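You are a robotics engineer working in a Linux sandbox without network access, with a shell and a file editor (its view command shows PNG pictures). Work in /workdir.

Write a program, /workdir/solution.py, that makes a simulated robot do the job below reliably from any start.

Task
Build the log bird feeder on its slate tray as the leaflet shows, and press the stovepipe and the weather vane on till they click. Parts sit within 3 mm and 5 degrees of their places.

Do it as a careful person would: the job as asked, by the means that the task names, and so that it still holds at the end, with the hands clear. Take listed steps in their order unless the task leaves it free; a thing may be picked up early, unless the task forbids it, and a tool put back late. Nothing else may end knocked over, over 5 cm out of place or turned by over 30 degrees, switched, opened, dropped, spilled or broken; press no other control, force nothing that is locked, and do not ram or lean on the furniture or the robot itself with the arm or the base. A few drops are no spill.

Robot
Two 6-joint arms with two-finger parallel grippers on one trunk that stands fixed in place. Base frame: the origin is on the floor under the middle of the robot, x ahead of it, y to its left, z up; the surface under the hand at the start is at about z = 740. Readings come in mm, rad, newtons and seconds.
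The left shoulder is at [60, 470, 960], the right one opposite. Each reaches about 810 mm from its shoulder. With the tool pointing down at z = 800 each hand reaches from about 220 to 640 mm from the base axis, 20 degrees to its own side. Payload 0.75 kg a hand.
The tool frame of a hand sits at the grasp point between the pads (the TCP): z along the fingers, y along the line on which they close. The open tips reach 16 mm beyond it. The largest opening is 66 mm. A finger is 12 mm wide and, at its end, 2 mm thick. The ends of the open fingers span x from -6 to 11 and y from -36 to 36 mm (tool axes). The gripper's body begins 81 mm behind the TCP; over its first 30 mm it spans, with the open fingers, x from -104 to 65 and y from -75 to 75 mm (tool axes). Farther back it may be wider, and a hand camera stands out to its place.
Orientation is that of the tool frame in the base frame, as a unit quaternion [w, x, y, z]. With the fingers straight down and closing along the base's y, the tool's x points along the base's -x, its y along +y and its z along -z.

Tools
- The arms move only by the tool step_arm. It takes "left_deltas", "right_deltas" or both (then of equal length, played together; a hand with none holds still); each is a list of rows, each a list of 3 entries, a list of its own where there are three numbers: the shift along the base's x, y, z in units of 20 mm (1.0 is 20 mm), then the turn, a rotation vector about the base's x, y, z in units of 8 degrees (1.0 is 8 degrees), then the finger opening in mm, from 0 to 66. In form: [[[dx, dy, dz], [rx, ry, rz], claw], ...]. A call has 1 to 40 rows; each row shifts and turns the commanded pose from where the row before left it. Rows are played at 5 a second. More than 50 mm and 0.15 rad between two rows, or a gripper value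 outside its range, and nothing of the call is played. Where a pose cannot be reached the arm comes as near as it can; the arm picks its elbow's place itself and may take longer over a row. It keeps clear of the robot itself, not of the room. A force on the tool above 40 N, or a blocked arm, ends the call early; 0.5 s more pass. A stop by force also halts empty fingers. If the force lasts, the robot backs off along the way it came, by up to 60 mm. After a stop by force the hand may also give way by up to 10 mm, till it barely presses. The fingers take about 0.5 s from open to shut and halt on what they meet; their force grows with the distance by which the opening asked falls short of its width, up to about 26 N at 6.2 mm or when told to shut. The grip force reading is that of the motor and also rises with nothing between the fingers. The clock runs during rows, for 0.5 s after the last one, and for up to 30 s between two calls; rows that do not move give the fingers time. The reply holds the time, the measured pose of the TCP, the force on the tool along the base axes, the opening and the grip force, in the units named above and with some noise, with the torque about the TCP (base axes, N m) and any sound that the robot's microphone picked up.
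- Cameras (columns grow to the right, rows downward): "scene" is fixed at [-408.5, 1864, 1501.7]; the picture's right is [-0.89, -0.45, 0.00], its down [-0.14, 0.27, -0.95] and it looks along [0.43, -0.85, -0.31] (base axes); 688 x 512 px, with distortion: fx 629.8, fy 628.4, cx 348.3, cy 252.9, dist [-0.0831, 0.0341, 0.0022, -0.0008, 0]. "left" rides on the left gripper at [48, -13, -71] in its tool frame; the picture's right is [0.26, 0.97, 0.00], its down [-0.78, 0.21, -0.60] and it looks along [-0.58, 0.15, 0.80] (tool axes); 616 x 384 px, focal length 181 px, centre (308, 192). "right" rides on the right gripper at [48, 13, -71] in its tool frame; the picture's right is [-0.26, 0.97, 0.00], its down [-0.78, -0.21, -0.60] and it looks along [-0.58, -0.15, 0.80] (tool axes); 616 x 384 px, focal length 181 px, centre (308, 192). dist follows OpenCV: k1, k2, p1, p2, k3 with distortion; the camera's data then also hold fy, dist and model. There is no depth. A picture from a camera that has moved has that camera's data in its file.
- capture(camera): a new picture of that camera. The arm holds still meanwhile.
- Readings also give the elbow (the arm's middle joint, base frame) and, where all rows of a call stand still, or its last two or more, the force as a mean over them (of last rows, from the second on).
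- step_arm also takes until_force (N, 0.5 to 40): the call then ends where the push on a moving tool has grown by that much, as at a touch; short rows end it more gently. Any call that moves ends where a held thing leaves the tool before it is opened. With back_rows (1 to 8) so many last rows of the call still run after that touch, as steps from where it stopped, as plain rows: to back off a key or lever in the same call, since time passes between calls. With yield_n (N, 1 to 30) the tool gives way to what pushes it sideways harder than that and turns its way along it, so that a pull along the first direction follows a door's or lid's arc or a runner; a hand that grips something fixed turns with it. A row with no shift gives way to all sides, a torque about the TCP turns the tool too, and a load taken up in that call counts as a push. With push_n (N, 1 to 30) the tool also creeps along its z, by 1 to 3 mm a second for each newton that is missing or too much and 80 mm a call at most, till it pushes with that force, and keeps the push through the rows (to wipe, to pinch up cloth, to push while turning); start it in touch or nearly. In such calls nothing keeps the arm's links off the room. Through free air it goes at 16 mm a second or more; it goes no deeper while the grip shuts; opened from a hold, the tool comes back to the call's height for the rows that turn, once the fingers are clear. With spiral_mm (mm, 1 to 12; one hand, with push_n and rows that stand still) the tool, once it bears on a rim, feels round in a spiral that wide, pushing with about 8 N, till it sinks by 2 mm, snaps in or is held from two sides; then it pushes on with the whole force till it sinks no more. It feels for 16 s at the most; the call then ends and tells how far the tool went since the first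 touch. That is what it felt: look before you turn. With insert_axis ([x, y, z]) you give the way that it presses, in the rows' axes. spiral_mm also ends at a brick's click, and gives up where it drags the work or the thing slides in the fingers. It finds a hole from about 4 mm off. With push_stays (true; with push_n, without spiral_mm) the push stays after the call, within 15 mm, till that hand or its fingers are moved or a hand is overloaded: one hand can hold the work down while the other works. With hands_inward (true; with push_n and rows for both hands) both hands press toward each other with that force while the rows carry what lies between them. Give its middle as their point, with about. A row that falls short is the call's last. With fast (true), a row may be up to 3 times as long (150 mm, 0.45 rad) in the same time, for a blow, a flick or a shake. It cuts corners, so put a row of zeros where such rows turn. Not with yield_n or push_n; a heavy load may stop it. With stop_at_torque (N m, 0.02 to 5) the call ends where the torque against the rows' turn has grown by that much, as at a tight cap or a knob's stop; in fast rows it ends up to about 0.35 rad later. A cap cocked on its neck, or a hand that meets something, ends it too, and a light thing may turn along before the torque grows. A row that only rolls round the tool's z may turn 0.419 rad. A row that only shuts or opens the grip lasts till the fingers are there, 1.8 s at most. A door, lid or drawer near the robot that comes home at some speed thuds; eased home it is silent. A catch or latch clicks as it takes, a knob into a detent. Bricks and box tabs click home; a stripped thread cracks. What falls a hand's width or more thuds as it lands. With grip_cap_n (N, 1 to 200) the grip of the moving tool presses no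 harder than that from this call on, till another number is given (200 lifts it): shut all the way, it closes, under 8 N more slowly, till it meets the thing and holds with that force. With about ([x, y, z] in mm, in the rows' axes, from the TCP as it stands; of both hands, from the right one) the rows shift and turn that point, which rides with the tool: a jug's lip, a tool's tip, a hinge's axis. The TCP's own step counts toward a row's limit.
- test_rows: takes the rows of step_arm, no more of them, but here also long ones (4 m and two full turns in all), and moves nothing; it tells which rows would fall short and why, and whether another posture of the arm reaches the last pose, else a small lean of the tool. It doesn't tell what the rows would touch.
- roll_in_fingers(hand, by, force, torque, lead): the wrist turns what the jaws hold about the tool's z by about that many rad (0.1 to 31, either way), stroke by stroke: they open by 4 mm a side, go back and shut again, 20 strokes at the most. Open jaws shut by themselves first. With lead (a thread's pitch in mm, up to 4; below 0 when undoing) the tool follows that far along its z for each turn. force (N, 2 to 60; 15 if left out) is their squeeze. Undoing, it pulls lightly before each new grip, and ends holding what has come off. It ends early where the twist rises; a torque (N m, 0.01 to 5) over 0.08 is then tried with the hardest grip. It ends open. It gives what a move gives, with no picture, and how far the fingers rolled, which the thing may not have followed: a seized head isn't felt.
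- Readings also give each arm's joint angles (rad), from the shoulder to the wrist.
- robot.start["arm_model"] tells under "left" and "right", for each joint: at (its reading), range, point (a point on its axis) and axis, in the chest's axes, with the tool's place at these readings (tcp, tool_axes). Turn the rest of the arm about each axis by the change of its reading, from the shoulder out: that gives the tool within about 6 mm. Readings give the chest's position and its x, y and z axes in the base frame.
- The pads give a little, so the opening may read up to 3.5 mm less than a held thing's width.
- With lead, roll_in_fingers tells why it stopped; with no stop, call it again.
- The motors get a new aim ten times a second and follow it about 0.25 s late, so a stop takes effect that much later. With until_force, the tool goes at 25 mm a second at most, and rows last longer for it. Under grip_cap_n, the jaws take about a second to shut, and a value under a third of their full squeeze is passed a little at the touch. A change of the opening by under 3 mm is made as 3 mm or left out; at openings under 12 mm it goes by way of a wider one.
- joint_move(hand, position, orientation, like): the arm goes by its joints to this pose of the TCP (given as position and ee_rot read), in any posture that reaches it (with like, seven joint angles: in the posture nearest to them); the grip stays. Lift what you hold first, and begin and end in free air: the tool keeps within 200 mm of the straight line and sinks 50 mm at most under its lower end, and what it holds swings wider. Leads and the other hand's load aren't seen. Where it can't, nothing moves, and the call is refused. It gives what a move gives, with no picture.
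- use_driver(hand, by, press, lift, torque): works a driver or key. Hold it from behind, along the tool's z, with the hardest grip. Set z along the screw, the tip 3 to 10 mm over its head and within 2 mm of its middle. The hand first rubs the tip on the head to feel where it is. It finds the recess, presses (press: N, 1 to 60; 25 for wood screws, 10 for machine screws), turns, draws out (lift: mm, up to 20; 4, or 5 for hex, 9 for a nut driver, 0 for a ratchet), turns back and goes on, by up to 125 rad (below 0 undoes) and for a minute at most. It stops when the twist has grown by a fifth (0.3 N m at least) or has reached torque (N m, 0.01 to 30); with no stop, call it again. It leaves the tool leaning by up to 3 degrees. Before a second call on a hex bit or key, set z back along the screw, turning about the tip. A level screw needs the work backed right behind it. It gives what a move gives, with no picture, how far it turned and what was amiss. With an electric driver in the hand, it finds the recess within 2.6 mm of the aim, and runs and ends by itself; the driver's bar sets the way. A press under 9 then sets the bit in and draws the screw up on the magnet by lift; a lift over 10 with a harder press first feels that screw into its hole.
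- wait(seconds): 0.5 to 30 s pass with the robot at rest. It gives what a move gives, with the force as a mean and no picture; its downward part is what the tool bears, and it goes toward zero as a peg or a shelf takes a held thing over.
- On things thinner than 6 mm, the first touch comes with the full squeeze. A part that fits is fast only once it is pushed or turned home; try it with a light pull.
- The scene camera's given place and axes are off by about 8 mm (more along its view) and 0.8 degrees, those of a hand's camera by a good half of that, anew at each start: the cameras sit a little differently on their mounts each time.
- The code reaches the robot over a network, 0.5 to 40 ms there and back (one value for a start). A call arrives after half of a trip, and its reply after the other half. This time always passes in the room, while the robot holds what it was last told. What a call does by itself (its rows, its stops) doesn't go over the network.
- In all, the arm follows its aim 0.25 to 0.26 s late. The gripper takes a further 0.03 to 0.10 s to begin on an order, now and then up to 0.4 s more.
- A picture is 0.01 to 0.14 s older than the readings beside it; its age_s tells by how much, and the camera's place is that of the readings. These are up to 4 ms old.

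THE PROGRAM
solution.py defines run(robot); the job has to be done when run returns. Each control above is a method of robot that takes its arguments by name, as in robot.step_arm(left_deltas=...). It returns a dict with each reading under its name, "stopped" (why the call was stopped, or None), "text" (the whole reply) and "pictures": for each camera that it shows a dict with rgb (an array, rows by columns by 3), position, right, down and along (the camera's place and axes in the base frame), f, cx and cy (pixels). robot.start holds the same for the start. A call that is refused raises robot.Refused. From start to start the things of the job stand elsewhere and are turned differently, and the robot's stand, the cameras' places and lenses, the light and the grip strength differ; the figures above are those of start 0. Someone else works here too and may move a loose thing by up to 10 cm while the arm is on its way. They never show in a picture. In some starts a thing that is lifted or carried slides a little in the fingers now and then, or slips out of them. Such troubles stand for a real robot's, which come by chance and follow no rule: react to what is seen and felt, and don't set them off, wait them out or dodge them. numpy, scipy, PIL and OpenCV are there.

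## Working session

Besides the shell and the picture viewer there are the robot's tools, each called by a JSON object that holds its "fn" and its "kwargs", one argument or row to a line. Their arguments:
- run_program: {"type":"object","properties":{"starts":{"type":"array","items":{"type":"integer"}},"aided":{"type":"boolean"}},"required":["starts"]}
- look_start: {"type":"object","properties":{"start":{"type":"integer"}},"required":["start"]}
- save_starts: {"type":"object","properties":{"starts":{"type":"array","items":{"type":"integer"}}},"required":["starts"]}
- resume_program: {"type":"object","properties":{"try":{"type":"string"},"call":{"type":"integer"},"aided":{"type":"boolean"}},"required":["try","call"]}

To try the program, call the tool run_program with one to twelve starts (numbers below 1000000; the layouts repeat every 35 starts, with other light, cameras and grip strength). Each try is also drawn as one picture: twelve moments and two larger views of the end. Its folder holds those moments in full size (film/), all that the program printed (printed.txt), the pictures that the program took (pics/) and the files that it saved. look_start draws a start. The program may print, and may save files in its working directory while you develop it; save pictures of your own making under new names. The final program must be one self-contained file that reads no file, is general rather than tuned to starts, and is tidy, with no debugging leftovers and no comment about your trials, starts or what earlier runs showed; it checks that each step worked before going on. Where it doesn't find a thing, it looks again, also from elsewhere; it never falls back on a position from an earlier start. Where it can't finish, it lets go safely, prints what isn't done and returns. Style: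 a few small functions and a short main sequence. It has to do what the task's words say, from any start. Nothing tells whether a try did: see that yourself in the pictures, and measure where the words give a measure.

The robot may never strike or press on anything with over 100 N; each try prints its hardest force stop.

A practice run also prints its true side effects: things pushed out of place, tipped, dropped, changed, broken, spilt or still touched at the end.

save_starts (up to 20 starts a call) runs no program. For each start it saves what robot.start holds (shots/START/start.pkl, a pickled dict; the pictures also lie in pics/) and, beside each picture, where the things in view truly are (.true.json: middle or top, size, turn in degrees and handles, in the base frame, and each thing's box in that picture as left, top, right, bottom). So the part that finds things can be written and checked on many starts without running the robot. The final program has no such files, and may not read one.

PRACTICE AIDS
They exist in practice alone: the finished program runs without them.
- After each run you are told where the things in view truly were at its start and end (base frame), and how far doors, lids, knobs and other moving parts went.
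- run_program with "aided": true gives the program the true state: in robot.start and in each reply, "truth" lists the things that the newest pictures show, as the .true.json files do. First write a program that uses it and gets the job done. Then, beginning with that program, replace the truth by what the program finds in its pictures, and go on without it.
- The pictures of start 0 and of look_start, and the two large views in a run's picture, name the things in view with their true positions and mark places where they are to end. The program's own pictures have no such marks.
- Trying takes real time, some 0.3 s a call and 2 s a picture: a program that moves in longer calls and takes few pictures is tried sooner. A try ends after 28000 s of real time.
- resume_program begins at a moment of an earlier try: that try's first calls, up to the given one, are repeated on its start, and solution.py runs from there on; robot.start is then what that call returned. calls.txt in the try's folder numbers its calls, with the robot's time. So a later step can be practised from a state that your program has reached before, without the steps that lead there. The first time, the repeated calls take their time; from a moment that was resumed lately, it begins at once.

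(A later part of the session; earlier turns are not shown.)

```bash
cd /workdir/dev/src; cat 60_handle.py
```

```text
# ---------------------------------------------------------------- taking and setting down

def squarings(held):
    """The poses in the hand that the flat pads can turn a part to: a flat face, or else a round side, against them."""
    x, y, z = held[:3, :3].T
    faces = unit(np.array([x, y, z, y + z, y - z]))
    for normal in [*faces, *-faces, *(unit(Y - axis[1] * axis) for axis in (x, z) if abs(axis[1]) < 0.62)]:
        if normal[1] > 0.78:
            squared = pose(rotation=turn(unit(np.cross(normal, Y)) * np.arccos(min(normal[1], 1)))) @ held
            yield shifted(squared, -Y * squared[1, 3])


def locate_load(site, arm, view, guesses=()):
    """Measure how the part sits in the fingers; tells whether it was seen there."""
    loads = [arm.load.at(arm.tool @ frame) for frame in [*guesses, arm.load.frame]]
    if arm.load.name == 'perch':
        found, seen = snap(view, loads[:1], site.besides(), (4, 1, 1, 0.1, 1.5, 1), (12, 8, 4, 2, 2), loads[0].frame)
    else:
        hinge, fitting = arm.tool @ pose(TIPS - 4 * Z), (site.besides(), (3, 2, 3, 4, 6, 4), (12, 8, 4, 2, 2), arm.tool)
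        found, seen = snap(view, loads, *fitting)
        if found < 0.75:
            tilts = [seen.at(hinge @ pose(rotation=spin(Y, tilt)) @ inv(hinge) @ loads[0].frame) for tilt in (12, -12, 25, -25)]
            twists = [seen.at(seen.frame @ pose(rotation=spin(Z, twist))) for twist in (15, -15, 30, -30) * (seen.name == 'vane')]
            better, turned = snap(view, twists + tilts, *fitting)
            found, seen = max((found, seen), (better - 0.2, turned), key=merit)
    dbg('    load', found, misfit(inv(arm.tool) @ seen.frame @ inv(arm.load.frame), np.eye(4)))
    show('load %.2f' % found, view, [seen], site.besides())
    if arm.gap < EMPTY:
        raise Setback(f'the {seen.name} has slipped out')
    sure = found > (0.55 if 'log' in seen.name else 0.4)
    arm.load = seen.at(inv(arm.tool) @ (seen if sure else loads[0]).frame)
    return sure


def locate_loose(site, view, part):
    """A loose part as a close picture shows it, as (quality, thing); a perch on its cradles is placed by the tray."""
    place = inv(site.tray.frame) @ part.frame
    if part.name == 'perch' and norm(abs(place[:3, 3]) - STEPS[1][1][:3, 3]) < 8:
        found, seen = 1, part.at(site.sight(view, place[:3, 3], otherwise=site.tray.frame) @ place)
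    else:
        found, seen = snap_loose(view, part, site.besides(part), (20, 12, 8, 4, 2, 2), True)
    return found * agreement(view, seen, site.besides(part))[0], seen


def approach(site, part, arm, grasp, opening):
    """Have a close look at a part and bring the fingers to it; gives the part as seen."""
    site.go(arm, standoff(part.frame @ grasp), opening=opening)
    view = arm.look()
    site.refresh(view, part)
    quality, seen = locate_loose(site, view, part)
    dbg('    look %.2f' % quality, misfit(seen.frame, part.frame))
    show('pick %.2f' % quality, view, [seen], site.besides(part))
    needed = 0.6 if 'log' in part.name else 0.33 if part.name == 'perch' else 0.42
    if quality < needed or taken(seen.heart, site.besides(part), 0):
        site.refind(view, part)
        raise Setback(f'the {part.name} is not where it was')
    lowest, tool = moved(seen.frame, seen.shape.corners)[:, 2].min(), seen.frame @ grasp
    known = site.loose[site.loose.index(part)] = seen.at(raised(seen.frame, (TABLE - lowest) * (lowest < TABLE + 6)))
    if abs(misfit(seen.frame, part.frame)).max() > 12 or np.isinf(arm.strain(known.frame @ grasp)):
        raise Setback(f'the {part.name} has moved')
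    arm.glide(tool @ pose((0, 0, -25)), tool, step=8, rests=2)
    return known, seen


def take(site, part, arm, grasp):
    """Pinch a part and lift it."""
    width = 60 if 'gable' in part.name and abs(grasp[0, 1]) > 0.7 else WIDTH[part.name]
    site.tried.append((part.name, arm, grasp))
    known, seen = approach(site, part, arm, grasp, min(round(width + 12), 66))
    tool = seen.frame @ grasp
    arm.settle(tool, (1.5, 1.5, 1.5))
    if abs(tool[2, 1]) > 0.3:  # the lower finger is near the table, and closing makes room to go deeper
        arm.grip(round(width + 6))
        arm.settle(tool @ pose((0, 0, 3)), (2, 2, 1))
    arm.grip(0, grip_cap_n=200)
    dbg('    gap', arm.gap, misfit(arm.tool, tool))
    if not -4 < arm.gap - width < 8:
        raise Setback(f'the fingers missed the {part.name}')
    site.loose.remove(known)
    arm.load = seen.at(inv(arm.tool) @ seen.frame)
    arm.glide(raised(arm.tool, 40), step=10, rests=2)
    if not locate_load(site, arm, arm.look(), squarings(arm.load.frame)) and part.name != 'perch':
        arm.glide(tool, step=6, rests=2)
        let_go(site, arm)
        raise Setback(f'the {part.name} was taken badly')


def drag(site, log, arm, stance, shift):
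    """Press the shut fingertips into a log's notch and draw it along the table."""
    known, seen = approach(site, log, arm, stance, 0)
    tool = raised(seen.frame @ stance, -6)
    site.loose.remove(known)
    site.lost.append(seen.at(shifted(seen.frame, shift / 2)))
    arm.glide(tool, shifted(tool, shift), step=4, rests=2)
    dbg('    dragged', shift, diff(arm.tool, shifted(tool, shift)))
    arm.glide(raised(arm.tool, 50), step=8)


def fetch(site, name):
    """Take a part of a kind; but first deal with a part that is misplaced or out of reach, or that lies in the way."""
    site.search({thing.name for thing in site.lost} | ({name} - {thing.name for thing in site.loose}))
    if not (parts := [thing for thing in site.loose if thing.name == name]):
        raise Failure(f'no {name} was found')
    for thing in (thing for thing in site.loose if misplaced(site, thing)):
        if move := route_for(site, thing.name, thing).start([thing], direct=thing.name == name):
            return take(site, *move)
        if 'log' in thing.name and not site.tray.holds(thing.heart, 8) and (pull := tow(site, thing)):
            return drag(site, thing, *pull)
    if move := route_for(site, name).start(parts):
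        return take(site, *move)
    for thing in hindrances(site, parts):
        if move := route_for(site, thing.name).start([thing], direct=False):
            return take(site, *move)
    for log in parts * ('log' in name):
        if pull := tow(site, log):
            return drag(site, log, *pull)
    site.lose(parts[0])
    raise Setback(f'no {name} can be reached')


def let_go(site, arm, room=13):
    """Open the fingers and draw the hand up; the part counts as lost till it is seen again."""
    site.lost.append(arm.held)
    arm.load = None
    arm.grip(min(round(arm.gap + room), 66))
    arm.glide(raised(arm.tool, 20), raised(arm.tool @ pose((0, 0, -20)), 35), step=8, rests=2)


def set_down(site, arm, spot):
    """Put the held part on a free spot of the table, or as near over it as the hand gets."""
    site.go(arm, arm.bringing(raised(spot, 40)))
    locate_load(site, arm, arm.look())
    tool = arm.bringing(spot)
    tool = raised(tool, max(Relief(site.besides()).dip(tool, *hand_points(opening_for(arm.load.name))) - 2, -1))
    arm.glide(raised(tool, 15), tool, step=5, rests=2)
    arm.settle(tool, (9, 9, 2))
    let_go(site, arm)
    part = site.lost.pop()
    site.loose.append(part.at(shifted(spot, (part.frame - spot)[:3, 3] * (1, 1, 0))))


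# ---------------------------------------------------------------- building

def survey(site, arm, place, tray=None):
    """Measure the load and the tray in one picture; gives the tray's frame, which stays as given if it is hidden."""
    view = arm.look()
    if not locate_load(site, arm, view):
        raise Setback(f'the {arm.load.name} is not seen in the hand')
    if (tray := site.sight(view, place[:3, 3], [arm.held], tray, tray)) is None:
        site.refind_tray()
        raise Setback('the tray was not in its place')
    if np.isinf(arm.strain(arm.bringing(tray @ place))):
        raise Setback(f'the {arm.load.name} cannot reach its place as it is held')
    return tray


def thread(site, arm, tray, rim):
    """Circle with the held part on the pins' tips, wider and wider, till it sinks onto them; gives the tray's frame."""
    centre = np.array([0, 0, -8.0])
    arm.glide(*(arm.bringing(tray @ raised(rim, height)) for height in (7, -7)), step=3)
    for count in range(24):
        if count % 6 == 0:
            tray = survey(site, arm, rim, tray)
        error = (arm.held.frame - tray @ rim)[:3, 3]
        dbg('      thread', count, centre, error)
        if error[2] < -4.5:
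            return survey(site, arm, rim, tray) if count % 6 else tray
        if count > 5 and norm(error[:2]) > 11:
            break
        centre[:2] = (centre - (0.3 if count % 6 else 0.7) * error)[:2].clip(-6, 6)
        leads = [centre + (2 + count / 5) * spin(Z, 130 * count + angle) @ X for angle in (0, 45, 90)]
        arm.follow([arm.joints(arm.bringing(shifted(tray @ rim, lead))) for lead in leads])
    raise Setback(f'the {arm.load.name} did not go on')


def lower(arm, seat):
    """Take the held part down its pins; gives the height at which it stopped."""
    while (height := arm.held.frame[2, 3] - seat[2, 3]) > 2.5:
        arm.glide(arm.bringing(raised(seat, max(height - 25, -3))), step=5)
        dbg('      lower', diff(arm.held.frame, seat))
        if arm.held.frame[2, 3] - seat[2, 3] > height - 1:
            break
    return height


def holes(name):
    return np.outer((-1, 1), PINNED.get(name, 0) * X)


def check_pins(part, rim, depth):
    """Make sure that each hole of a part has sunk onto its pin by this much."""
    error = moved(part.frame, holes(part.name)) - moved(rim, holes(part.name))
    dbg('    threaded', misfit(part.frame, rim))
    if norm(error[:, :2], axis=1).max() > 5 or error[:, 2].max() > -depth or norm(misfit(part.frame, rim)[3:5]) > 14:
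        raise Setback(f'the {part.name} is not on its pins')


def insert(site, arm, route, place):
    """Bring the held part over its place and down into it."""
    aside = 120 * SIGN[arm.side] * (route.name == 'roof')
    site.go(arm, arm.bringing(site.tray.frame @ shifted(place, (0, aside, route.slide + HOVER))))
    tray = survey(site, arm, place)
    if route.name == 'perch':
        tool = arm.bringing(tray @ shifted(place, (-3.5, 0, 8)))
        arm.glide(raised(tool, 8), tool, step=4, rests=2)
        return arm.settle(tool, (1.2, 1.2, 3))
    rim = raised(place, route.slide)
    if aside:
        site.go(arm, arm.bringing(tray @ raised(rim, HOVER)))
    arm.glide(arm.bringing(tray @ raised(rim, 7)), step=5, rests=2)
    tray = thread(site, arm, survey(site, arm, place, tray), rim)
    check_pins(arm.held, tray @ rim, 2)
    points, margins = hand_points(opening_for(route.name))
    drop = np.clip(route.relief.dip(arm.bringing(site.tray.frame @ place), points, margins), 0, route.allowed + 3)
    if route.name in PRESSED:
        rotation = spin(Z, heading(tray @ place) - heading(arm.held.frame)) @ arm.held.frame[:3, :3]
        return arm.glide(arm.bringing(pose(moved(tray, place[:3, 3] + (drop + 2) * Z), rotation)), step=2, rests=2)
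    for _ in range(3):
        if lower(arm, tray @ raised(place, drop)) < 7:
            break
        tray = survey(site, arm, rim, tray)
        check_pins(arm.held, tray @ rim, 8)


def view_aslant(site, arm, swerve, leans=(35, 20)):
    """A slanting picture of the place that is due and the tray's frame in it, or None for both."""
    name, place, _ = site.due
    part = Thing(name, site.tray.frame @ place)
    stances = product((200, 240, 300), (0,), leans, np.multiply((1, 0.5), swerve * SIGN[arm.side]))
    with site.including(part):
        view = site.look_at(arm, part.frame[:3, 3], stances)
        return view, view and site.sight(view, place[:3, 3])


def measure(view, part, others):
    """A part as a picture shows it near its seat, as (quality, thing)."""
    return fit(view, [part], others, (1.5, 1.5, 3, 2, 3, 3), (12, 8, 4, 2, 2), part.frame)


def seated(seen, part):
    """Whether a part is seen in its seat; one that is yet to be pressed may be some way from it."""
    limits = (5, 5, 5, 5, 5, 12) if part.name in PRESSED else (2.5, 2.5, 3, 3, 2.5, 2.5)
    return np.all(abs(misfit(seen.frame, part.frame)) < limits)


def judge(view, part, others, slide):
    """What suits a picture best, as (quality, thing): a part in its seat, hanging above it, or with one end beside its pin."""
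    quality, seen = measure(view, part, others)
    dbg('    inspect', quality, misfit(seen.frame, part.frame))
    if quality > (0.25 if part.name in PRESSED else 0.9) and seated(seen, part):
        return quality, seen
    frames = [raised(part.frame, height) for height in np.arange(4, slide + 4, 8)]
    frames += [part.frame @ pose(hole + 4 * Z, spin(Z, yaw)) @ pose(-hole) for hole, yaw in product(holes(part.name), (12, -12))]
    rival, stuck = fit(view, [part.at(frame) for frame in frames], others, (2, 2, 5, 7, 7, 3), (12, 8, 4, 2, 2))
    dbg('    rival', rival, misfit(stuck.frame, part.frame))
    return (rival, stuck) if rival > quality + 0.06 else (quality, seen)


def inspect(site):
    """Whether the part that is due sits in its place, seen if need be from two sides; one that is stuck there is loose."""
    name, place, slide = site.due
    arm, needed, stuck = min(site.arms, key=lambda arm: arm.parked), 0.25 if name in PRESSED else 0.55, []
    for swerve in (0, 35):
        view, tray = view_aslant(site, arm, swerve)
        if tray is None:
            site.refind_tray()
            continue
        part, others = Thing(name, tray @ place), site.feeder(tray) + site.loose
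        quality, seen = judge(view, part, others, slide)
        show('inspect %.2f' % quality, view, [seen], others)
        if seated(seen, part) and quality > max([needed, *map(merit, stuck)]):
            return True
        if not seated(seen, part) and misfit(seen.frame, part.frame)[2] > -4:
            dbg('    hanging', quality, misfit(seen.frame, part.frame))
            stuck.append((quality * site.credit(seen), seen))
    site.loose += [seen for quality, seen in sorted(stuck, key=merit)[-1:] if quality > needed]
    return False


def stance_costs(site, part, tools):
    """For each arm, the effort of bringing its fingertips down to each of these poses at a part."""
    relief = Relief(site.besides(part))
    return np.array([effort(arm, relief, opening_for(part.name), tools, raised(tools, 35)) + tools[:, 2, 2] for arm in site.arms])


def perch_heights(site, swerve, leans):
    """How far above its seat the white top of the perch that is due seems to be, towards either end; from a new picture."""
    place, heights, result = site.due[1], np.arange(-12, 16, 0.25), np.full(2, np.nan)
    view, tray = view_aslant(site, site.arms[int(place[1, 3] < 0)], swerve, leans)
    for index, end in enumerate((-1, 1) * (tray is not None)):
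        across = unit(np.cross(X, moved(inv(tray @ place), view.camera[:3, 3]))) * np.sign(place[1, 3])
        points = np.arange(22, 43, 2)[:, None, None] * end * X + (6 + 0.72 * heights[:, None]) * across
        profile = np.median((view.colours(view.pixels(moved(tray @ place, points))) / view.white).min(axis=-1), axis=0)
        edge = 6 + np.argmax(profile[:-12] - profile[12:])
        result[index] = heights[edge] if profile[edge - 6] > 1.35 * profile[edge + 6] else np.nan
    dbg('    perch', leans[0], result, view and moved(inv(site.tray.frame @ place), view.camera[:3, 3]))
    show('perch', view, [Thing('perch', (site.tray.frame if tray is None else tray) @ place)], site.besides())
    return result


def nudge(site, place, end):
    """Push an end of the perch off the cradle's wall with the shut fingertips, so that it drops in."""
    part = Thing('perch', site.tray.frame @ place)
    stances = np.array([pinch((82 * end, place[1, 3], 30.5), yaw, roll, pitch, 0)
                        for yaw, roll, pitch in product((0, 180), (0, 15, -15, 30, -30), PITCHES[:9])])
    costs = stance_costs(site, part, site.tray.frame @ stances) + [[0.3 * arm.parked] for arm in site.arms]
    if np.isfinite(costs.min()):
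        side, index = np.unravel_index(costs.argmin(), costs.shape)
        arm, stance = site.arms[side], stances[index]
        site.go(arm, site.tray.frame @ raised(stance, 30), opening=24)
        tray = site.sight(arm.look(), stance[:3, 3], [part], otherwise=site.tray.frame)
        arm.glide(tray @ stance, step=6, rests=2, opening=0)
        arm.settle(tray @ stance, (4, 2, 1.5))
        arm.glide(tray @ shifted(stance, -22 * end * X), step=3, rests=2)
        dbg('    nudged', end, arm.side, diff(arm.tool, tray @ shifted(stance, -22 * end * X)))
        arm.glide(tray @ shifted(stance, (-16 * end, 0, 12)), tray @ shifted(stance, (-16 * end, 0, 45)), step=8)


def seat_perch(site, place, end):
    """Work the perch into both cradles; end is the one known to lie on a wall, or 0 to have a look first."""
    for swerve in (-35, -50) if end else (-35, -50, -42):
        with suppress(Setback):
            if end:
                nudge(site, place, end)
        heights = perch_heights(site, swerve, (35, 20))
        lies_level = -1.5 < heights.min() and heights.max() < 4 and np.ptp(heights) < 2.5
        if lies_level and not np.any(perch_heights(site, swerve, (0, 8)) < -3):  # one on the outer wall shows only from above
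            return
        end = np.sign(heights[1] - heights[0]) if np.ptp(heights) > 1.5 else -end or -1
    wedged = heights.min() > 3 and np.ptp(heights) < 2.5  # it then stands on edge
    site.loose.append(Thing('perch', site.tray.frame @ place @ pose(2 * Z, spin(X, -45 * np.sign(place[1, 3]) * wedged))))
    raise Setback('the perch does not lie in its cradles')


def straighten(arm, tool):
    """Turn the vane on its pin by pinching the fish between the flat pads."""
    arm.glide(raised(tool, 15), step=5, rests=2)
    arm.settle(raised(tool, 15), (0.8, 0.8, 3))
    arm.grip(0, grip_cap_n=200)
    arm.grip(20)


def twist(site, view, vane, tray):
    """By how many degrees a picture shows the vane turned from its place; not a number if it is hidden."""
    quality, seen = measure(view, vane, site.feeder(tray))
    dbg('    vane', quality, misfit(seen.frame, vane.frame))
    show('vane %.2f' % quality, view, [seen], site.feeder(tray))
    return abs(misfit(seen.frame, vane.frame)[5]) if quality > 0.4 else np.nan


def press(site, arm, part, stance, allowed):
    """Press the pipe or the vane straight down with the fingertips, harder and harder, till it clicks or turns too far."""
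    place, tray = inv(site.tray.frame) @ part.frame, site.tray.frame
    site.go(arm, raised(part.frame @ stance, 35), opening=20)
    for height in (16, 6):
        view = arm.look()
        if (tray := site.sight(view, place[:3, 3], [], tray, tray if height < 10 else None)) is None:
            raise Setback('the feeder is not in its place')
        if part.name == 'vane' and not twist(site, view, part.at(tray @ place), tray) < 2:
            straighten(arm, tray @ place @ stance)
        arm.glide(raised(tray @ place @ stance, height), step=5, rests=2)
    tool, lead = tray @ place @ stance, np.zeros(2)
    arm.grip(9)
    arm.settle(raised(tool, 4), (1, 1, 4))
    for force in (1.5, 3, *range(5, 30, 3)):
        if part.name == 'vane' and force > 3 and twist(site, arm.look(), part.at(tray @ place), tray) > allowed:
            break
        error = (tool - arm.tool)[:3, 3]
        lead += 0.5 * (error[:2] - error[:2].clip(-0.8, 0.8))
        arm.push(shifted(tool, (*lead, -error[2])), force)
        dbg('    push', force, diff(arm.tool, tool), np.array(arm.reply[arm.side + '_mean force']), arm.gap)
        if arm.clicked or arm.tool[2, 3] < tool[2, 3] - 9:
            break


def press_home(site, name, place):
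    """Press the pipe or the vane till it clicks, from another side each time."""
    tried = np.zeros((len(site.arms), len(stances := pressings(name))))
    for allowed in (3, 3, 3.5, 3.5, np.inf, np.inf, np.inf):
        part = Thing(name, site.tray.frame @ place)
        costs = stance_costs(site, part, part.frame @ stances)
        if any(arm.clicked for arm in site.arms) or np.isinf(costs.min()):
            break
        side, stance = np.unravel_index((costs + tried).argmin(), costs.shape)
        arm, tried[side] = site.arms[side], tried[side] + 0.5 * (stances[:, :3, 2] @ stances[stance, :3, 2] > 0.95)
        dbg('  press', arm.side, costs[side, stance], stances[stance, :3, 2])
        with suppress(Setback), site.including(part):
            press(site, arm, part, stances[stance], allowed)
        with suppress(Setback):
            arm.glide(raised(arm.tool, 3), rests=2)
            arm.glide(raised(arm.tool, 40), step=6, opening=16)
        if not arm.clicked and not inspect(site):
            raise Setback(f'the {name} is off its pin')
    if not any(arm.clicked for arm in site.arms):
        raise Failure(f'the {name} did not click')


def secure(site):
    """Finish off the part that has been put in its place, and count it as built."""
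    name, place, _ = site.due
    if name == 'perch':
        seat_perch(site, place, end=-1)
    elif name in PRESSED:
        press_home(site, name, place)
    site.tick_off()


def deliver(site, arm, may_insert):
    """Put the held part in its place, or else on the table for a better grasp; tells whether it went in its place."""
    route = route_for(site, arm.load.name)
    due = route.name == site.due[0]
    if not (due and may_insert) or (place := route.place(arm)) is None:
        if (spot := route.spot(arm, apart=not due)) is None:
            raise Failure(f'there is nowhere to put the {route.name}')
        dbg('  stage', spot[:3, 3], heading(spot))
        set_down(site, arm, spot)
        return False
    for hand in site.arms:
        hand.clicked = False
    try:
        insert(site, arm, route, place)
    except Setback:
        if not arm.clicked:
            raise
    let_go(site, arm, 32 if route.name in PRESSED else 13)  # the pipe's cap and the fish overhang the fingers
    return True


def recover(site):
    """After a setback, get the hands free and empty."""
    for arm in (arm for arm in site.arms if not arm.parked):
        if arm.load and arm.gap < EMPTY:
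            site.lost.append(arm.held)
            arm.load = None
        with suppress(Setback):
            if not arm.load:
                arm.grip(max(arm.opening, min(arm.gap + 12, 66), 30))
        with suppress(Setback):
            arm.glide(raised(arm.tool @ pose((0, 0, -10 * (not arm.load))), 25), step=8)


def install(site):
    """Fetch the part that is due and build it in; what is done next always follows from what is known by then."""
    name, deliveries, site.tried = site.due[0], 0, []
    for site.attempt in range(40):
        try:
            if arm := next((arm for arm in site.arms if arm.load), None):
                deliveries += 1
                if deliver(site, arm, deliveries <= 2) and name not in PINNED:
                    return secure(site)
            elif site.attempt and site.missing()[name] and inspect(site):
                return secure(site)
            else:
                deliveries = 0
                fetch(site, name)
        except Setback as setback:
            dbg('  SETBACK', setback)
            recover(site)
    raise Failure(f'the {name} would not go into its place')
```

```bash
cd /workdir/dev/src; cat 30_arm.py 15_parts.py
```

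```text
# ---------------------------------------------------------------- the arms

SIGN = {'left': 1, 'right': -1}
UPPER_ARM, FOREARM, HAND, CRANK = 305.84, 300.0, 199.72, 0.19607
FINGER = [(16, -0.8, 9.2, 0.1, 1.6), (-20, -13.5, 16.5, 3.4, 17), (-43, -21, 25.5, 5.3, 29),
          (-53, -23, 29, 6, 30), (-65, -23, 27, 6, 30), (-81, -23, 21, 6, 25)]
TIPS = np.array([4.0, 0, 16])
BODY = [(both(28), both(76), -112, -74), ((-105, -35), both(42), -135, -81), ((40, 66), both(32), -111, -66)]
BALLS = np.array([(0, 45, -80, 55), (0, -45, -80, 55), (0, 30, -20, 43), (0, -30, -20, 43), (-85, 0, -105, 52),
                  (35, 0, -95, 52), (0, 0, -150, 62)])  # around the hand: middle and radius
TRUNK_FRONT, TRUNK_TOP = 160, 820
STIFFNESS = np.array([220, 220, 230, 80, 80, 20])  # N m / rad
LIMITS = np.array([(-1.7, -0.9, 0.5, -2.9, 0.3, -2.9), (1.7, 1.21, 2.6, 2.9, 2.1, 2.9)])


def finger_solids(gap, first, last):
    """Both fingers between two of their sections, each given as z and its ranges in x and y."""
    points = np.vstack([box((x0, x1), (y0, y1), (z,)) for z, x0, x1, y0, y1 in FINGER[first:last + 1]])
    return [('finger', (points + (0, gap / 2, 0)) * (1, side, 1)) for side in (1, -1)]


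@cache
def hand_points(gap):
    """Points on the hand, and for each the margin that it needs."""
    depths, *ranges = np.transpose(FINGER)
    groups = [(lattice(both(25), both(30), (-235, -160), 40), 3)]
    for z, side in product((16, 10, 3, -4, -12, -20, -31, -43, -55, -68), (1, -1)):
        x0, x1, y0, y1 = (np.interp(-z, -depths, column) for column in ranges)
        margin = (z < -10) + (z < -40)
        groups.append((lattice((x0, x1), (y0 + gap / 2, y1 + gap / 2), (z, z), 8 + 7 * margin) * (1, side, 1), margin))
    for x, y, back, front in BODY:
        groups += [(lattice(x, y, (front, front), 15), 2), (lattice(x, y, (back, back), 40), 3)]
    return np.vstack([points for points, _ in groups]), np.concatenate([[margin] * len(points) for points, margin in groups])


class Relief:
    """The heights of things over the table, to keep the hands clear of them."""

    def __init__(self, things):
        self.levels = np.full((len(UPWARD), len(GRID[0]), len(GRID[1])), TABLE, np.float32)
        self.levels[:, GRID[0] < TRUNK_FRONT + 30] = TRUNK_TOP - 10
        for window, heights in (thing.stamp for thing in things):
            np.maximum(self.levels[window], heights, out=self.levels[window])
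        self.levels += np.float32(UPWARD)[:, None, None]

    def dip(self, frames, points, margins):
        """How deep points that ride on each of the frames reach into the relief."""
        frames = frames[..., :3, :].astype(np.float32)
        x, y, z = np.moveaxis(frames[..., :3] @ np.float32(points.T) + frames[..., 3:], -2, 0)
        rows, columns = (((c - float(axis[0] - 1)) / 2).astype(int).clip(0, len(axis) - 1) for axis, c in zip(GRID, (x, y)))
        return (self.levels[np.minimum(margins, len(UPWARD) - 1), rows, columns] - z).max(axis=-1)

    def free(self, frames, name):
        """Whether the table is bare under and around a part in each of the frames."""
        shadows = frames.copy()
        shadows[..., 2, :] = 0, 0, 0, TABLE + UPWARD[3] + 1
        return self.dip(shadows, SHAPES[name].filling, 3) < 0


def nominal_mount(side):
    k = -SIGN[side]
    axes = [[-0.2562 * k, 0.9666, 0], [-0.776, -0.2055 * k, -0.5964], [-0.5765, -0.153 * k, 0.8027]]
    return pose((48.1, 12.8 * k, -71), Rotation.from_matrix(np.transpose(axes)).as_matrix())


def camera_pose(picture):
    axes = np.transpose([picture['right'], picture['down'], picture['along']])
    return pose(picture['position'], Rotation.from_matrix(axes).as_matrix())


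def table_colour(picture):
    """The colour that the table has in this camera's pictures."""
    view = View(picture, camera_pose(picture), None)
    pixels = np.stack(np.meshgrid(np.arange(0, 616, 3), np.arange(0, 135, 3)), axis=-1)
    x, y, _ = np.moveaxis(view.on_level(pixels, TABLE), -1, 0)
    colours = view.colours(pixels)[(x > 290) & (x < 600) & (abs(y) < 450)]
    warmth = np.log(colours[:, 0] + 4) - np.log(colours[:, 2] + 4)
    return np.median(colours[(abs(warmth - 0.28) < 0.2) & (colours[:, 1] > np.percentile(colours[:, 1], 40))], axis=0)


def shoulder(side):
    return np.array([60.0, 470 * SIGN[side], 960])


def forward(side, q):
    upper = turn(Z * q[0]) @ turn(Y * (q[1] + CRANK))
    fore = turn(Z * q[0]) @ turn(Y * (q[1] + q[2]))
    hand = fore @ turn(Z * q[3]) @ turn(Y * q[4]) @ turn(Z * q[5])
    return pose(shoulder(side) + UPPER_ARM * upper[:, 2] + FOREARM * fore[:, 2] + HAND * hand[:, 2], hand)


def inverse(side, tools):
    """The joint angles for one or many tool poses; the arm is stretched where they are too far."""
    x, y, z = np.moveaxis(tools[..., :3, 3] - HAND * tools[..., :3, 2] - shoulder(side), -1, 0)
    bend = np.arccos(((x * x + y * y + z * z - UPPER_ARM ** 2 - FOREARM ** 2) / (2 * UPPER_ARM * FOREARM)).clip(-1, 1))
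    waist = np.arctan2(y, x)
    lift = np.arctan2(np.hypot(x, y), z) - np.arctan2(FOREARM * np.sin(bend), UPPER_ARM + FOREARM * np.cos(bend))
    fore = Rotation.from_euler('ZY', np.stack([waist, lift + bend], axis=-1).reshape(-1, 2)).as_matrix()
    wrist = fore.reshape(*waist.shape, 3, 3).swapaxes(-1, -2) @ tools[..., :3, :3]
    return np.stack([waist, lift - CRANK, bend + CRANK, np.arctan2(wrist[..., 1, 2], wrist[..., 0, 2]),
                     np.arccos(wrist[..., 2, 2].clip(-1, 1)), np.arctan2(wrist[..., 2, 1], -wrist[..., 2, 0])], axis=-1)


def friction(q):
    """How far each joint sags from its command, and the half width of its dead band."""
    load = 7.2 * np.sin(q[1] + CRANK) + 4.0 * np.sin(q[1] + q[2])
    return np.array([0, 3.2 * load, 5, 0, 1, 0]) / 1000, np.array([3, 10 + 1.5 * load, 5.5, 2.5, 3, 3.5]) / 1000


class Setback(Exception):
    """A step went wrong; the job goes on from what is seen next."""


class Failure(Exception):
    """The job cannot go on."""


class Arm:
    """One arm with its camera. Its poses are true ones: those of the readings plus the joints' offsets."""

    def __init__(self, robot, side):
        self.robot, self.side, self.picture = robot, side, robot.start['pictures'][side]
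        self.offsets, self.mount, self.white = np.zeros(6), nominal_mount(side), table_colour(self.picture)
        self.opening, self.clicked, self.knocks = 66.0, False, 0
        self.note(robot.start)
        self.aim, self.slack, self.astray, self.parked, self.load = self.read, np.zeros(6), True, False, None

    def listen(self, reply):
        self.clicked |= any(sound in str(reply.get('heard')) for sound in ('snap', 'click'))
        return reply

    def note(self, reply):
        self.reply, self.gap = self.listen(reply), reply[self.side + '_finger_gap']
        rotation = Rotation.from_quat(np.roll(reply[self.side + '_ee_rot'], -1)).as_matrix()
        self.read = inverse(self.side, pose(reply[self.side + '_position'], rotation))

    @property
    def tool(self):
        return forward(self.side, self.read + self.offsets)

    def joints(self, tools):
        """The readings at which the tool truly has these poses."""
        return inverse(self.side, tools) - self.offsets

    @property
    def held(self):
        return self.load.at(self.tool @ self.load.frame)

    def bringing(self, frames):
        """The tool poses that bring the load to these frames."""
        return frames @ inv(self.load.frame)

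    def strain(self, tools):
        """0 where the joints are far from their limits and the hand from the trunk, 1 at a limit, infinite beyond."""
        q = self.joints(tools)
        x, _, z = np.moveaxis(tools[..., :3, :3] @ BALLS[:, :3].T + tools[..., :3, 3:], -2, 0)
        clear = np.hypot((x - TRUNK_FRONT).clip(0), (z - TRUNK_TOP).clip(0)) - BALLS[:, 3]
        wrist = norm(tools[..., :2, 3] - HAND * tools[..., :2, 2], axis=-1)
        travel = np.minimum(q - LIMITS[0], LIMITS[1] - q).min(axis=-1)
        room = np.min([travel / 0.3, clear.min(axis=-1) / 20, wrist / 30 - 5], axis=0)
        return np.where(room < 0, np.inf, (1 - room).clip(0) ** 2)

    def viewpoint(self, target, distance, roll=0, lean=0, swerve=0):
        """A tool pose from which the camera sees a point, leaning outward no more than the reach needs."""
        bearing = np.degrees(np.arctan2(*(target - shoulder(self.side))[1::-1])) + swerve
        for lean in range(lean, 65, 4):
            rotation = spin(Z, bearing) @ spin(Y, -lean) @ DOWNWARD @ spin(Z, roll)
            tool = pose(target - rotation @ (self.mount[:3, 3] + distance * np.array([-0.2, 0, 0.98])), rotation)
            if self.strain(tool) < 1:
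                return tool
        return None

    def play(self, aims, opening=None, rests=1, **options):
        """Send joint aims as rows."""
        self.opening = self.opening if opening is None else opening
        aims = [self.aim, *aims]
        aims += aims[-1:] * rests
        rows = []
        for start, end in zip(aims, aims[1:]):
            first, last = forward(self.side, start), forward(self.side, end)
            count = int(max(norm(last[:3, 3] - first[:3, 3]) / 40, norm(turn_vector(last[:3, :3] @ first[:3, :3].T)) / 0.13)) + 1
            poses = [forward(self.side, q) for q in np.linspace(start, end, count + 1)]
            rows += [[((b[:3, 3] - a[:3, 3]) / 20).tolist(), (np.degrees(turn_vector(b[:3, :3] @ a[:3, :3].T)) / 8).tolist(),
                      float(self.opening)] for a, b in zip(poses, poses[1:])]
        for first in range(0, len(rows), 40):
            self.note(self.robot.step_arm(**{self.side + '_deltas': rows[first:first + 40]}, **options))
            if self.reply['stopped'] or any('out of reach' in key for key in self.reply):
                self.aim, self.astray = self.read - friction(self.read)[0], True
                self.knocks += 'force' in str(self.reply['stopped'])
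                if self.knocks > 5:
                    raise Failure(f'the {self.side} hand keeps running into something')
                raise Setback(self.reply['stopped'] or 'a pose was out of reach')
        self.aim = aims[-1]

    def follow(self, path, **options):
        """Take the joints along a path of readings, leading each by its sag and its dead band."""
        aims, last = [], self.read.copy()
        for q in path:
            moving = abs(q - last) > 0.0015
            self.slack[moving], last[moving] = np.sign(q - last)[moving], q[moving]
            sag, band = friction(q)
            aims.append(q - sag + self.slack * band)
        self.play(aims, **options)

    def resync(self):
        """Make the robot's commanded pose known again; for use in free air."""
        self.aim, self.astray = self.read - friction(self.read)[0], False
        tool = forward(self.side, self.aim)
        self.note(self.robot.joint_move(hand=self.side, position=tool[:3, 3].tolist(),
                                        orientation=np.roll(Rotation.from_matrix(tool[:3, :3]).as_quat(), 1).tolist()))

    def swing(self, goal, relief, **options):
        """Move nearly straight in joint space, rising as far as it takes to pass over everything."""
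        if self.astray:
            self.resync()
        if self.load and (depth := relief.dip(self.held.frame, self.load.shape.filling, 1)) > 0:
            self.glide(raised(self.tool, depth + 10), step=5, rests=2)
        start, end, self.parked = self.read, self.joints(goal), False
        count = int(max(norm(goal[:3, 3] - self.tool[:3, 3]) / 25, abs(end - start).max() / 0.12)) + 2
        tools = np.array([forward(self.side, q + self.offsets) for q in np.linspace(start, end, count)])
        points, margins = hand_points(round(self.gap))
        lift = relief.dip(tools, points, margins + 3)
        if self.load:
            lift = np.maximum(lift, relief.dip(tools @ self.load.frame, self.load.shape.filling, 4))
        lift = maximum_filter1d(lift.clip(0), 3)
        tools[:, 2, 3] += np.minimum(np.maximum.accumulate(lift), np.maximum.accumulate(lift[::-1])[::-1])
        wrist = tools[:, :3, 3] - HAND * tools[:, :3, 2] - shoulder(self.side)
        excess = 1 - np.sqrt(597 ** 2 - wrist[:, 2:] ** 2) / norm(wrist[:, :2], axis=1, keepdims=True)
        tools[:, :2, 3] -= wrist[:, :2] * excess.clip(0)
        self.glide(*tools, goal, step=30, rests=2, **options)

    def glide(self, *goals, step=12, **options):
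        """Move the tool in straight lines, by about step millimetres a row."""
        poses = [self.tool]
        for goal in goals:
            poses += list(between(poses[-1], goal, step))
        self.follow(self.joints(np.array(poses[1:])), **options)

    def settle(self, goal, tolerance=(1.2, 1.2, 2.0)):
        """Work off what the joints' friction has left of the way to a pose, without bearing on what is below."""
        lead = np.zeros(3)
        for _ in range(3):
            error = goal[:3, 3] - self.tool[:3, 3]
            dbg('      settle', error, self.reply[self.side + '_force'][2])
            if self.reply[self.side + '_force'][2] > 12:
                goal, lead[2], error[2] = raised(goal, 0.5 - error[2]), 0, 0
            elif np.all(abs(error) < tolerance):
                break
            lead += 0.5 * error
            self.follow([self.joints(shifted(goal, lead))])

    def push(self, tool, force):
        """Bear down with the fingertips at a pose, leading each joint by the twist that its share of the force takes."""
        q = self.joints(tool)
        heights = [moved(forward(self.side, q + step), TIPS)[2] for step in np.vstack([np.zeros(6), np.eye(6) / 1000])]
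        torques, (sag, band) = force * (heights[0] - np.array(heights[1:])), friction(q)
        self.slack = np.tanh(torques / STIFFNESS / band * 4)
        self.play([q - sag + self.slack * band + torques / STIFFNESS], rests=3)

    def grip(self, opening, **options):
        self.play([], opening, rests=4, **options)

    def look(self):
        self.picture = self.listen(self.robot.capture(camera=self.side))['pictures'][self.side]
        self.read = inverse(self.side, camera_pose(self.picture) @ inv(nominal_mount(self.side)))
        fingers = Shape(finger_solids(self.gap, 0, 1) + finger_solids(self.gap, 1, 5))
        return View(self.picture, self.tool @ self.mount, self.white, [(fingers, inv(self.mount))])

    def park(self, relief):
        if not self.parked:
            self.swing(pose((300, 440 * SIGN[self.side], 1020), DOWNWARD), relief)
            self.parked = True
# ---------------------------------------------------------------- the parts, as measured

def log_solids(wood, hole):
    """A notched log along x with a hole on either side of its middle."""
    core = rod([(-hole - 14, 11.8), (hole + 14, 11.8)], 2.7)
    core[:, 2] = np.where(abs(core[:, 2]) > 5.5, np.sign(core[:, 2]) * 6, core[:, 2])
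    solids = [(wood, core), (wood, rod([(14 - hole, 11.8), (hole - 14, 11.8)], 2.7))]
    for end in (1, -1):
        solids.append((wood, rod([(end * (hole + x), r) for x, r in [(14, 11.8), (21, 11.8), (22, 10.8)]], 2.7)))
        solids.append(('grain', rod([(end * (hole + x), 10.5) for x in (22, 22.05)], 2.7)))
        solids += [disc(end * hole, z, 3.4) for z in both(6)]
    return solids


def gable_solids(paint, pin):
    face = [(-30, 8), (30, 8), (30, 38.5), (7, 53), (-7, 53), (-30, 38.5)]
    spike = lathe([(53, pin), (85.5, pin), (87, pin - 1)])
    return log_solids('pine', 45) + [(paint, plate(face, 11.8)), ('brass', spike)]


def roof_solids():
    """The origin is on top of the ridge beam, and x runs from the small hole to the large one."""
    slope = [(12, -20.6), (73, -61.7), (69.5, -66), (12, -26.6)]
    solids = [('pine', box(both(66), both(12), (-22, 0))), disc(-35, 0, 4.3), disc(35, 0, 6.25)]
    return solids + [('green', np.array([(x, side * y, z) for x in both(66) for y, z in slope])) for side in (1, -1)]


def vane_solids():
    """The origin is at the mouth of the socket, and x points to the fish's head."""
    body = [(19.3, 37.2), (11.6, 43), (-0.3, 44.7), (-12.8, 37.2), (-0.8, 29.6), (12.1, 31.4)]
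    tail = [(-12.3, 37.2), (-20.6, 43.4), (-20.6, 29.6)]
    solids = lathe([(0, 8), (17.7, 8)]), lathe([(17.7, 1.9), (30.6, 1.9)], sides=8), plate(body, 1.6), plate(tail, 1.6)
    return [('copper', points) for points in solids]


def pipe_solids():
    profiles = [(0, 9), (30.5, 9)], [(30.5, 6), (33.4, 6)], [(33.4, 13), (34, 13), (42.5, 0.5)]
    return [('iron', lathe(profile)) for profile in profiles]


def tray_solids():
    """The origin is on top of the slate, and x points away from the red rail."""
    solids = [('slate', box(both(72), both(105), (-0.5, 0))), ('black', box(both(72), both(105), (-11.5, -0.5))),
              ('black', box(both(30), both(60), (-14, -11.5))),
              ('red', box((-72, -64), both(80), (0, 8))), ('pine', box((66, 72), both(80), (0, 8)))]
    cradle = [box((48, 64), (82, 104), (0, 16)), box((59, 64), (82, 104), (16, 24.5)),
              box((48, 59), (82, 86), (16, 24.5)), box((48, 59), (100, 104), (16, 24.5))]
    for x, y in [(1, 1), (1, -1), (-1, 1), (-1, -1)]:
        solids.append(('brass', lathe([(0, 2.5), (91.5, 2.5), (93.3, 1)], 35 * x, 45 * y)))
        solids += [('pine', block * (x, y, 1)) for block in cradle]
    return solids


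def leaflet_solids():
    """The leaning card, known by its picture of the feeder from above; the origin is on its bottom edge."""
    printed = [('green', 0.6, (7, 36), (15, 77)), ('green', 0.6, (-36, -7), (15, 77)), ('pine', 0.6, (-7, 7), (15, 77)),
               ('ink', 0.3, both(51), (11, 81)), ('table', 0.0, (-91, 329), (0, 297))]
    return [(colour, box((-raised, 1), across, up) @ spin(Y, 30).T) for colour, raised, across, up in printed]


SHAPES = {name: Shape(solids) for name, solids in {
    'tray': tray_solids(),
    'leaflet': leaflet_solids(),
    'perch': [('birch', rod([(-58, 5.3), (-57.3, 6), (57.3, 6), (58, 5.3)], 2, 16))],
    'long log': log_solids('pine', 45),
    'short log': log_solids('walnut', 35),
    'red gable': gable_solids('red', 3),
    'green gable': gable_solids('green', 5),
    'roof': roof_solids(),
    'vane': vane_solids(),
    'pipe': pipe_solids(),
}.items()}

KIT = Counter({'leaflet': 1, 'roof': 1, 'red gable': 1, 'green gable': 1, 'long log': 6, 'short log': 6, 'perch': 2,
               'pipe': 1, 'vane': 1})
REVERSIBLE = 'perch', 'long log', 'short log', 'red gable', 'green gable'
PINNED = {'long log': 45, 'short log': 35, 'red gable': 45, 'green gable': 45, 'roof': 35}  # from the middle to each hole
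PRESSED = 'pipe', 'vane'
RESTS = {name: [np.eye(3)] for name in SHAPES}
RESTS['pipe'] = [spin(Y, 83)]
RESTS['red gable'] = RESTS['green gable'] = [np.eye(3), spin(X, 95.3)]
RESTS['vane'] += [spin(X, 90) @ spin(Z, roll) for roll in (0, 180, -16, 16, 164, 196)]


def leaflet_steps():
    """The parts in the leaflet's order, each with its place on the tray and how far it slides down into it."""
    for y in both(93):
        yield 'perch', pose((0, y, 22)), 8.5
    for z in (12, 36, 60):
        for x in both(-35):
            yield 'long log', pose((x, 0, z), spin(Z, 90)), 99.3 - z
        for y in both(45):
            yield 'short log', pose((0, y, z + 12)), 87.3 - z
    yield 'green gable', pose((35, 0, 84), spin(Z, 90)), 15.3
    yield 'red gable', pose((-35, 0, 84), spin(Z, 90)), 15.3
    yield 'roof', pose((0, 0, 161)), 32
    yield 'pipe', pose((35, 0, 161)), 10
    yield 'vane', pose((-35, 0, 161), spin(Z, 90)), 10


STEPS = list(leaflet_steps())
```

```bash
cd /workdir/dev; cat build.py; ls; cat src/20_vision.py
```

```text
"""python dev/build.py final | dev [state] [upto]"""
import sys,glob,re
if sys.argv[1]=='final':
    parts=[open(f).read().strip('\n') for f in sorted(glob.glob('/workdir/dev/src/*.py'))]
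    s='\n\n\n'.join(parts)+'\n'
    s=''.join(l for l in s.splitlines(True) if not re.match(r'\s*(dbg|show)\(',l))
    assert 'dbg' not in s and 'show(' not in s
    compile(s,'solution.py','exec')
    open('/workdir/solution.py','w').write(s);print(len(s.splitlines()),'lines; longest',max(map(len,s.splitlines())))
else:
    import shutil,os,time
    snap='/workdir/dev/snap/%d'%time.time();os.makedirs(snap)
    shutil.copytree('/workdir/dev/src',snap+'/src');open(snap+'/dev.py','w').write(open('/workdir/dev/dev.py').read().replace('/workdir/dev/src',snap+'/src'))
    shutil.copy('/workdir/dev/hooks.py',snap)
    state=sys.argv[2] if len(sys.argv)>2 and sys.argv[2]!='-' else None
    upto=int(sys.argv[3]) if len(sys.argv)>3 else 19
    open('/workdir/solution.py','w').write(f"import sys\nsys.path.insert(0,{snap!r})\nfrom dev import *\ndef run(robot):\n    dev_run(robot,{state!r},{upto},{sys.argv[4] if len(sys.argv)>4 else None!r})\n")
__pycache__
body.py
build.py
cal2.py
cal3.py
cal_parts.py
cal_tray.py
calib.py
col.py
crop.py
dev.py
e_.py
ed.py
ends.py
err1.pkl
err1.py
err2.py
fin.py
fin1.py
fin2.py
fin3.py
fin_med.pkl
final_a.py
final_b.py
final_c.py
fing.py
fric.py
g.sh
grid.py
hooks.py
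layout0.pkl
layout1.pkl
layout10.pkl
layout11.pkl
layout12.pkl
layout13.pkl
layout14.pkl
layout15.pkl
layout16.pkl
layout17.pkl
layout18.pkl
layout19.pkl
layout2.pkl
layout20.pkl
layout21.pkl
layout22.pkl
layout23.pkl
layout24.pkl
layout25.pkl
layout26.pkl
layout27.pkl
layout28.pkl
layout29.pkl
layout3.pkl
layout30.pkl
layout31.pkl
layout32.pkl
layout33.pkl
layout34.pkl
layout4.pkl
layout5.pkl
layout6.pkl
layout7.pkl
layout8.pkl
layout9.pkl
lg.sh
lib0.py
maps.py
plot.py
raw.py
reperch.py
sh.py
show.py
sim.py
snap
src
src_ctx13
sum.sh
t_bare.py
t_bloom.py
t_find.py
t_fp.py
t_insp.py
t_judge.py
t_low.py
t_neg.py
t_perch.py
t_pipe.py
t_plan.py
t_prof.py
t_raw.py
t_sight.py
t_stat.py
t_stiff.py
thr.py
tvr.py
z.py
zoomat.py
# ---------------------------------------------------------------- seeing

class View:
    """One picture of a hand camera, with the camera's pose as far as it is known."""

    def __init__(self, picture, camera, white, hand=()):
        self.rgb = cv2.GaussianBlur(picture['rgb'].astype(np.float32), (0, 0), 0.6)
        self.camera, self.white, self.hand = camera, white, hand
        self.focal, self.centre = picture['f'], np.array([picture['cx'], picture['cy']]) - 0.5

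    def pixels(self, points):
        local = moved(inv(self.camera), points)
        return self.centre + self.focal * local[..., :2] / np.maximum(local[..., 2:], 1.0)

    def rays(self, pixels):
        flat = (pixels - self.centre) / self.focal
        return np.concatenate([flat, np.ones_like(flat[..., :1])], axis=-1) @ self.camera[:3, :3].T

    def on_level(self, pixels, height):
        rays, eye = self.rays(pixels), self.camera[:3, 3]
        return eye + rays * (height - eye[2]) / np.minimum(rays[..., 2:], -1e-3)

    def inside(self, pixels, margin=3):
        return np.all((pixels > margin) & (pixels < np.array(self.rgb.shape[1::-1]) - 1 - margin), axis=-1)

    def colours(self, pixels):
        return cv2.remap(self.rgb, pixels.astype(np.float32), None, cv2.INTER_CUBIC, borderMode=cv2.BORDER_REPLICATE)

    def likeness(self, colours, material):
        """From 0 to 1: how well colours suit a material, judged against the table's colour."""
        red, green, blue = np.moveaxis(np.log((np.maximum(colours, 0) + 4) / (self.white + 4)), -1, 0)
        seen = np.stack([red - green, blue - green, green], axis=-1)
        beyond = np.maximum(PALETTE[material, :, 0] - seen, seen - PALETTE[material, :, 1]).clip(0)
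        return np.exp(-0.5 * np.sum((beyond / (0.05, 0.05, 0.2)) ** 2, axis=-1))

    @cached_property
    def layers(self):
        """The likeness of every pixel to every material, in hundredths; -1 where the hand or the picture's rim is."""
        height, width = self.rgb.shape[:2]
        layers = np.stack([self.likeness(self.rgb, material).astype(np.float32) for material in MATERIAL.values()])
        green, table = self.rgb[..., 1].clip(0, 255), layers[MATERIAL['table']]
        window = 2 * int(25 * self.focal / (self.camera[2, 3] - TABLE)) + 1
        around = np.maximum(cv2.medianBlur(green.astype(np.uint8), window),
                            cv2.blur(green * table, (window, window)) / cv2.blur(table, (window, window)).clip(0.6))
        brightness = np.log((green + 4) / (around + 4))
        layers[MATERIAL['birch']] *= (brightness / 0.1 - 0.5).clip(0, 1)
        layers[MATERIAL['iron']] *= (-brightness / 0.25 - 0.8).clip(0, 1)
        coarse = np.stack(np.meshgrid(np.arange(2, width, 4), np.arange(2, height, 4)), axis=-1)
        hand = np.isfinite(self.cast(coarse.reshape(-1, 2), [])[0]).reshape(coarse.shape[:2]).astype(np.uint8)
        layers[:, cv2.resize(cv2.dilate(hand, np.ones((3, 3))), (width, height)) > 0] = -1
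        layers[:, [0, -1]] = layers[:, :, [0, -1]] = -1
        return (100 * layers).astype(np.int8).reshape(len(layers), -1)

    def suits(self, materials, cells):
        return self.layers[materials, cells] * np.float32(0.01)

    def cells(self, points):
        """Where points are seen, as indices into the layers."""
        height, width = self.rgb.shape[:2]
        x, y, z = (self.camera[:3, :3].T @ (points - self.camera[:3, 3]).reshape(-1, 3).T).astype(np.float32)
        scale = np.float32(self.focal) / np.maximum(z, 1)
        columns = (x * scale + float(self.centre[0] + 0.5)).clip(0, width - 1)
        rows = (y * scale + float(self.centre[1] + 0.5)).clip(0, height - 1)
        return (rows.astype(int) * width + columns.astype(int)).reshape(points.shape[:-1])

    def cast(self, pixels, things, hand=True):
        """For each pixel: the depth, material and index of the first of the things (or the hand) on its ray."""
        rays, eye = self.rays(pixels), self.camera[:3, 3]
        depth, material, which = np.full(len(rays), np.inf), np.zeros(len(rays), int), np.full(len(rays), -1)
        for index, (shape, frame) in enumerate([*things, *((s, self.camera @ f) for s, f in self.hand if hand)]):
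            there, stuff = shape.hit((eye - frame[:3, 3]) @ frame[:3, :3], rays @ frame[:3, :3])
            nearer = there < depth
            depth[nearer], material[nearer], which[nearer] = there[nearer], stuff[nearer], index
        return depth, material, which


def outline(view, shape, frame, spacing):
    """Points on the silhouettes of a shape's solids, with their outward normals in the picture and materials."""
    eye = moved(inv(frame), view.camera[:3, 3])
    ends = shape.corners[shape.ends]
    facing = np.einsum('ijk,ik->ij', shape.sides, eye - ends[:, 0]) > 0
    edges = np.flatnonzero(facing[:, 0] != facing[:, 1])
    length = norm(np.diff(view.pixels(moved(frame, ends[edges])), axis=1)[:, 0], axis=1)
    count = np.ceil(length.clip(0.1, 400) / spacing).astype(int)
    share = ((np.arange(count.sum()) - np.repeat(np.cumsum(count) - count, count) + 0.5) / np.repeat(count, count))[:, None]
    weight = np.repeat(np.minimum(length / count / spacing, 1), count)
    edges = np.repeat(edges, count)
    start, end, owner = ends[edges, 0], ends[edges, 1], shape.owners[edges]
    across = np.cross(start - eye, end - eye)
    across *= -np.sign(np.sum(across * (shape.middles[owner] - eye), axis=1, keepdims=True))
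    normals = unit((across @ frame[:3, :3].T @ view.camera[:3, :3])[:, :2])
    return moved(frame, start + share * (end - start)), normals, shape.materials[owner], weight, shape.ends[edges], share


def visible_edges(view, things, others, spacing):
    """The outline points of things at which the picture should show a change of material."""
    parts = [outline(view, shape, frame, spacing) for shape, frame in things]
    owner = np.repeat(np.arange(len(parts)), [len(part[0]) for part in parts])
    points, normals, inner, weight, ends, share = (np.concatenate(column) for column in zip(*parts))
    pixels, distance = view.pixels(points), moved(inv(view.camera), points)[:, 2]
    keep = view.inside(pixels) & (distance > 15)
    points, normals, inner, weight, owner, pixels, distance, ends, share = (
        array[keep] for array in (points, normals, inner, weight, owner, pixels, distance, ends, share))
    probes = np.concatenate([pixels + normals * step for step in (-1.0, 0.15, 2.0)])
    depth, material, which = (array.reshape(3, -1) for array in view.cast(probes, [*things, *others]))
    outer = material[2]
    keep = (which[0] == owner) & (material[0] == inner) & (depth[1] > distance - 0.8) & (material[1] == outer)
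    keep &= (outer != inner) & (outer != MATERIAL['finger'])
    return points[keep], normals[keep], inner[keep], outer[keep], weight[keep], owner[keep], ends[keep], share[keep]


def edge_strengths(view, pixels, normals, inner, outer, reach):
    """Along each normal: where the picture has edges, and how well each suits the two materials."""
    steps = np.arange(-reach - 2.0, reach + 2.1, 0.5)
    line = pixels[:, None] + normals[:, None] * steps[:, None]
    along = normals[:, None, ::-1] * (1, -1)
    colours = (view.colours(line + 0.7 * along) + view.colours(line - 0.7 * along)) / 2
    slope = norm(colours[:, 2:] - colours[:, :-2], axis=2)
    before, here, after = slope[:, 2:-4], slope[:, 3:-3], slope[:, 4:-2]
    peak = (here > before) & (here >= after)
    offsets = steps[4:-4] + np.where(peak, 0.25 * (after - before) / (2 * here - before - after + 1e-6), 0)
    within, without = colours[:, 1:-7], colours[:, 7:-1]
    suits = view.likeness(within, inner[:, None]) * (0.25 + 0.75 * view.likeness(without, outer[:, None]))
    contrast = (here / (norm(colours[:, 4:-4], axis=2) + 50)) ** 2
    dark = np.isin(inner, [MATERIAL[name] for name in ('black', 'iron', 'finger')])
    expected = np.where(dark & (outer == MATERIAL['table']), 0.3, 0.05)[:, None]
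    return offsets, peak * suits * contrast / (contrast + expected ** 2)


def align(view, things, others, pivot, spread, reaches=(8, 4, 2, 2), spacing=3.0):
    """Move things as one body till their outlines lie on the picture's edges.

    The motion is about the frame pivot; spread gives its expected size along and about that frame's axes
    (mm, degrees). A seventh unknown is by how many pixels blur widens the outline. Returns the motion and
    the share of the outline that was found, with all its directions counting alike and holes counting extra.
    """
    stiffness = np.diag(1 / np.concatenate([spread[:3], np.radians(spread[3:]), [0.4]]) ** 2)
    twist, motion = np.zeros(7), np.eye(4)
    for reach in reaches:
        points, normals, inner, outer, weight, *_ = visible_edges(
            view, [(shape, motion @ frame) for shape, frame in things], others, spacing * (1 + (reach > 4)))
        if len(points) < 8:
            return motion, 0.0
        pixels, local = view.pixels(points), moved(inv(motion @ pivot), points)
        offsets, strength = edge_strengths(view, pixels, normals, inner, outer, reach)
        rows = np.arange(len(points))
        for width in np.geomspace(reach, max(reach / 5, 0.7), 6):
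            seen = moved(inv(view.camera) @ motion @ pivot, local)
            error = offsets - twist[6] - np.sum((view.pixels(moved(motion @ pivot, local)) - pixels) * normals, axis=1)[:, None]
            trust = strength / (1 + (error / width) ** 2) ** 2
            best = trust.argmax(axis=1)
            error, trust = error[rows, best], trust[rows, best] * weight
            pull = np.column_stack([normals, -np.sum(normals * seen[:, :2], axis=1) / seen[:, 2]])
            pull = pull * view.focal / seen[:, 2:] @ view.camera[:3, :3].T @ pivot[:3, :3]
            jacobian = np.hstack([pull, np.cross(local @ turn(twist[3:6]).T, pull), np.ones((len(pull), 1))])
            weighted = jacobian.T * trust / width ** 2
            twist += np.linalg.solve(weighted @ jacobian + stiffness, weighted @ error - stiffness @ twist)
            motion = pivot @ pose(twist[:3], turn(twist[3:6])) @ inv(pivot)
    rarity = weight / (10 * (normals @ normals.T - 0.9).clip(0) @ weight + 3)
    found, rim = (strength[rows, best] > 0.12) & (abs(error) < 1.2), inner == MATERIAL['hole']
    return motion, np.average(found, weights=rarity) + 0.15 * found[rim].sum() / (rim.sum() + 3)
```

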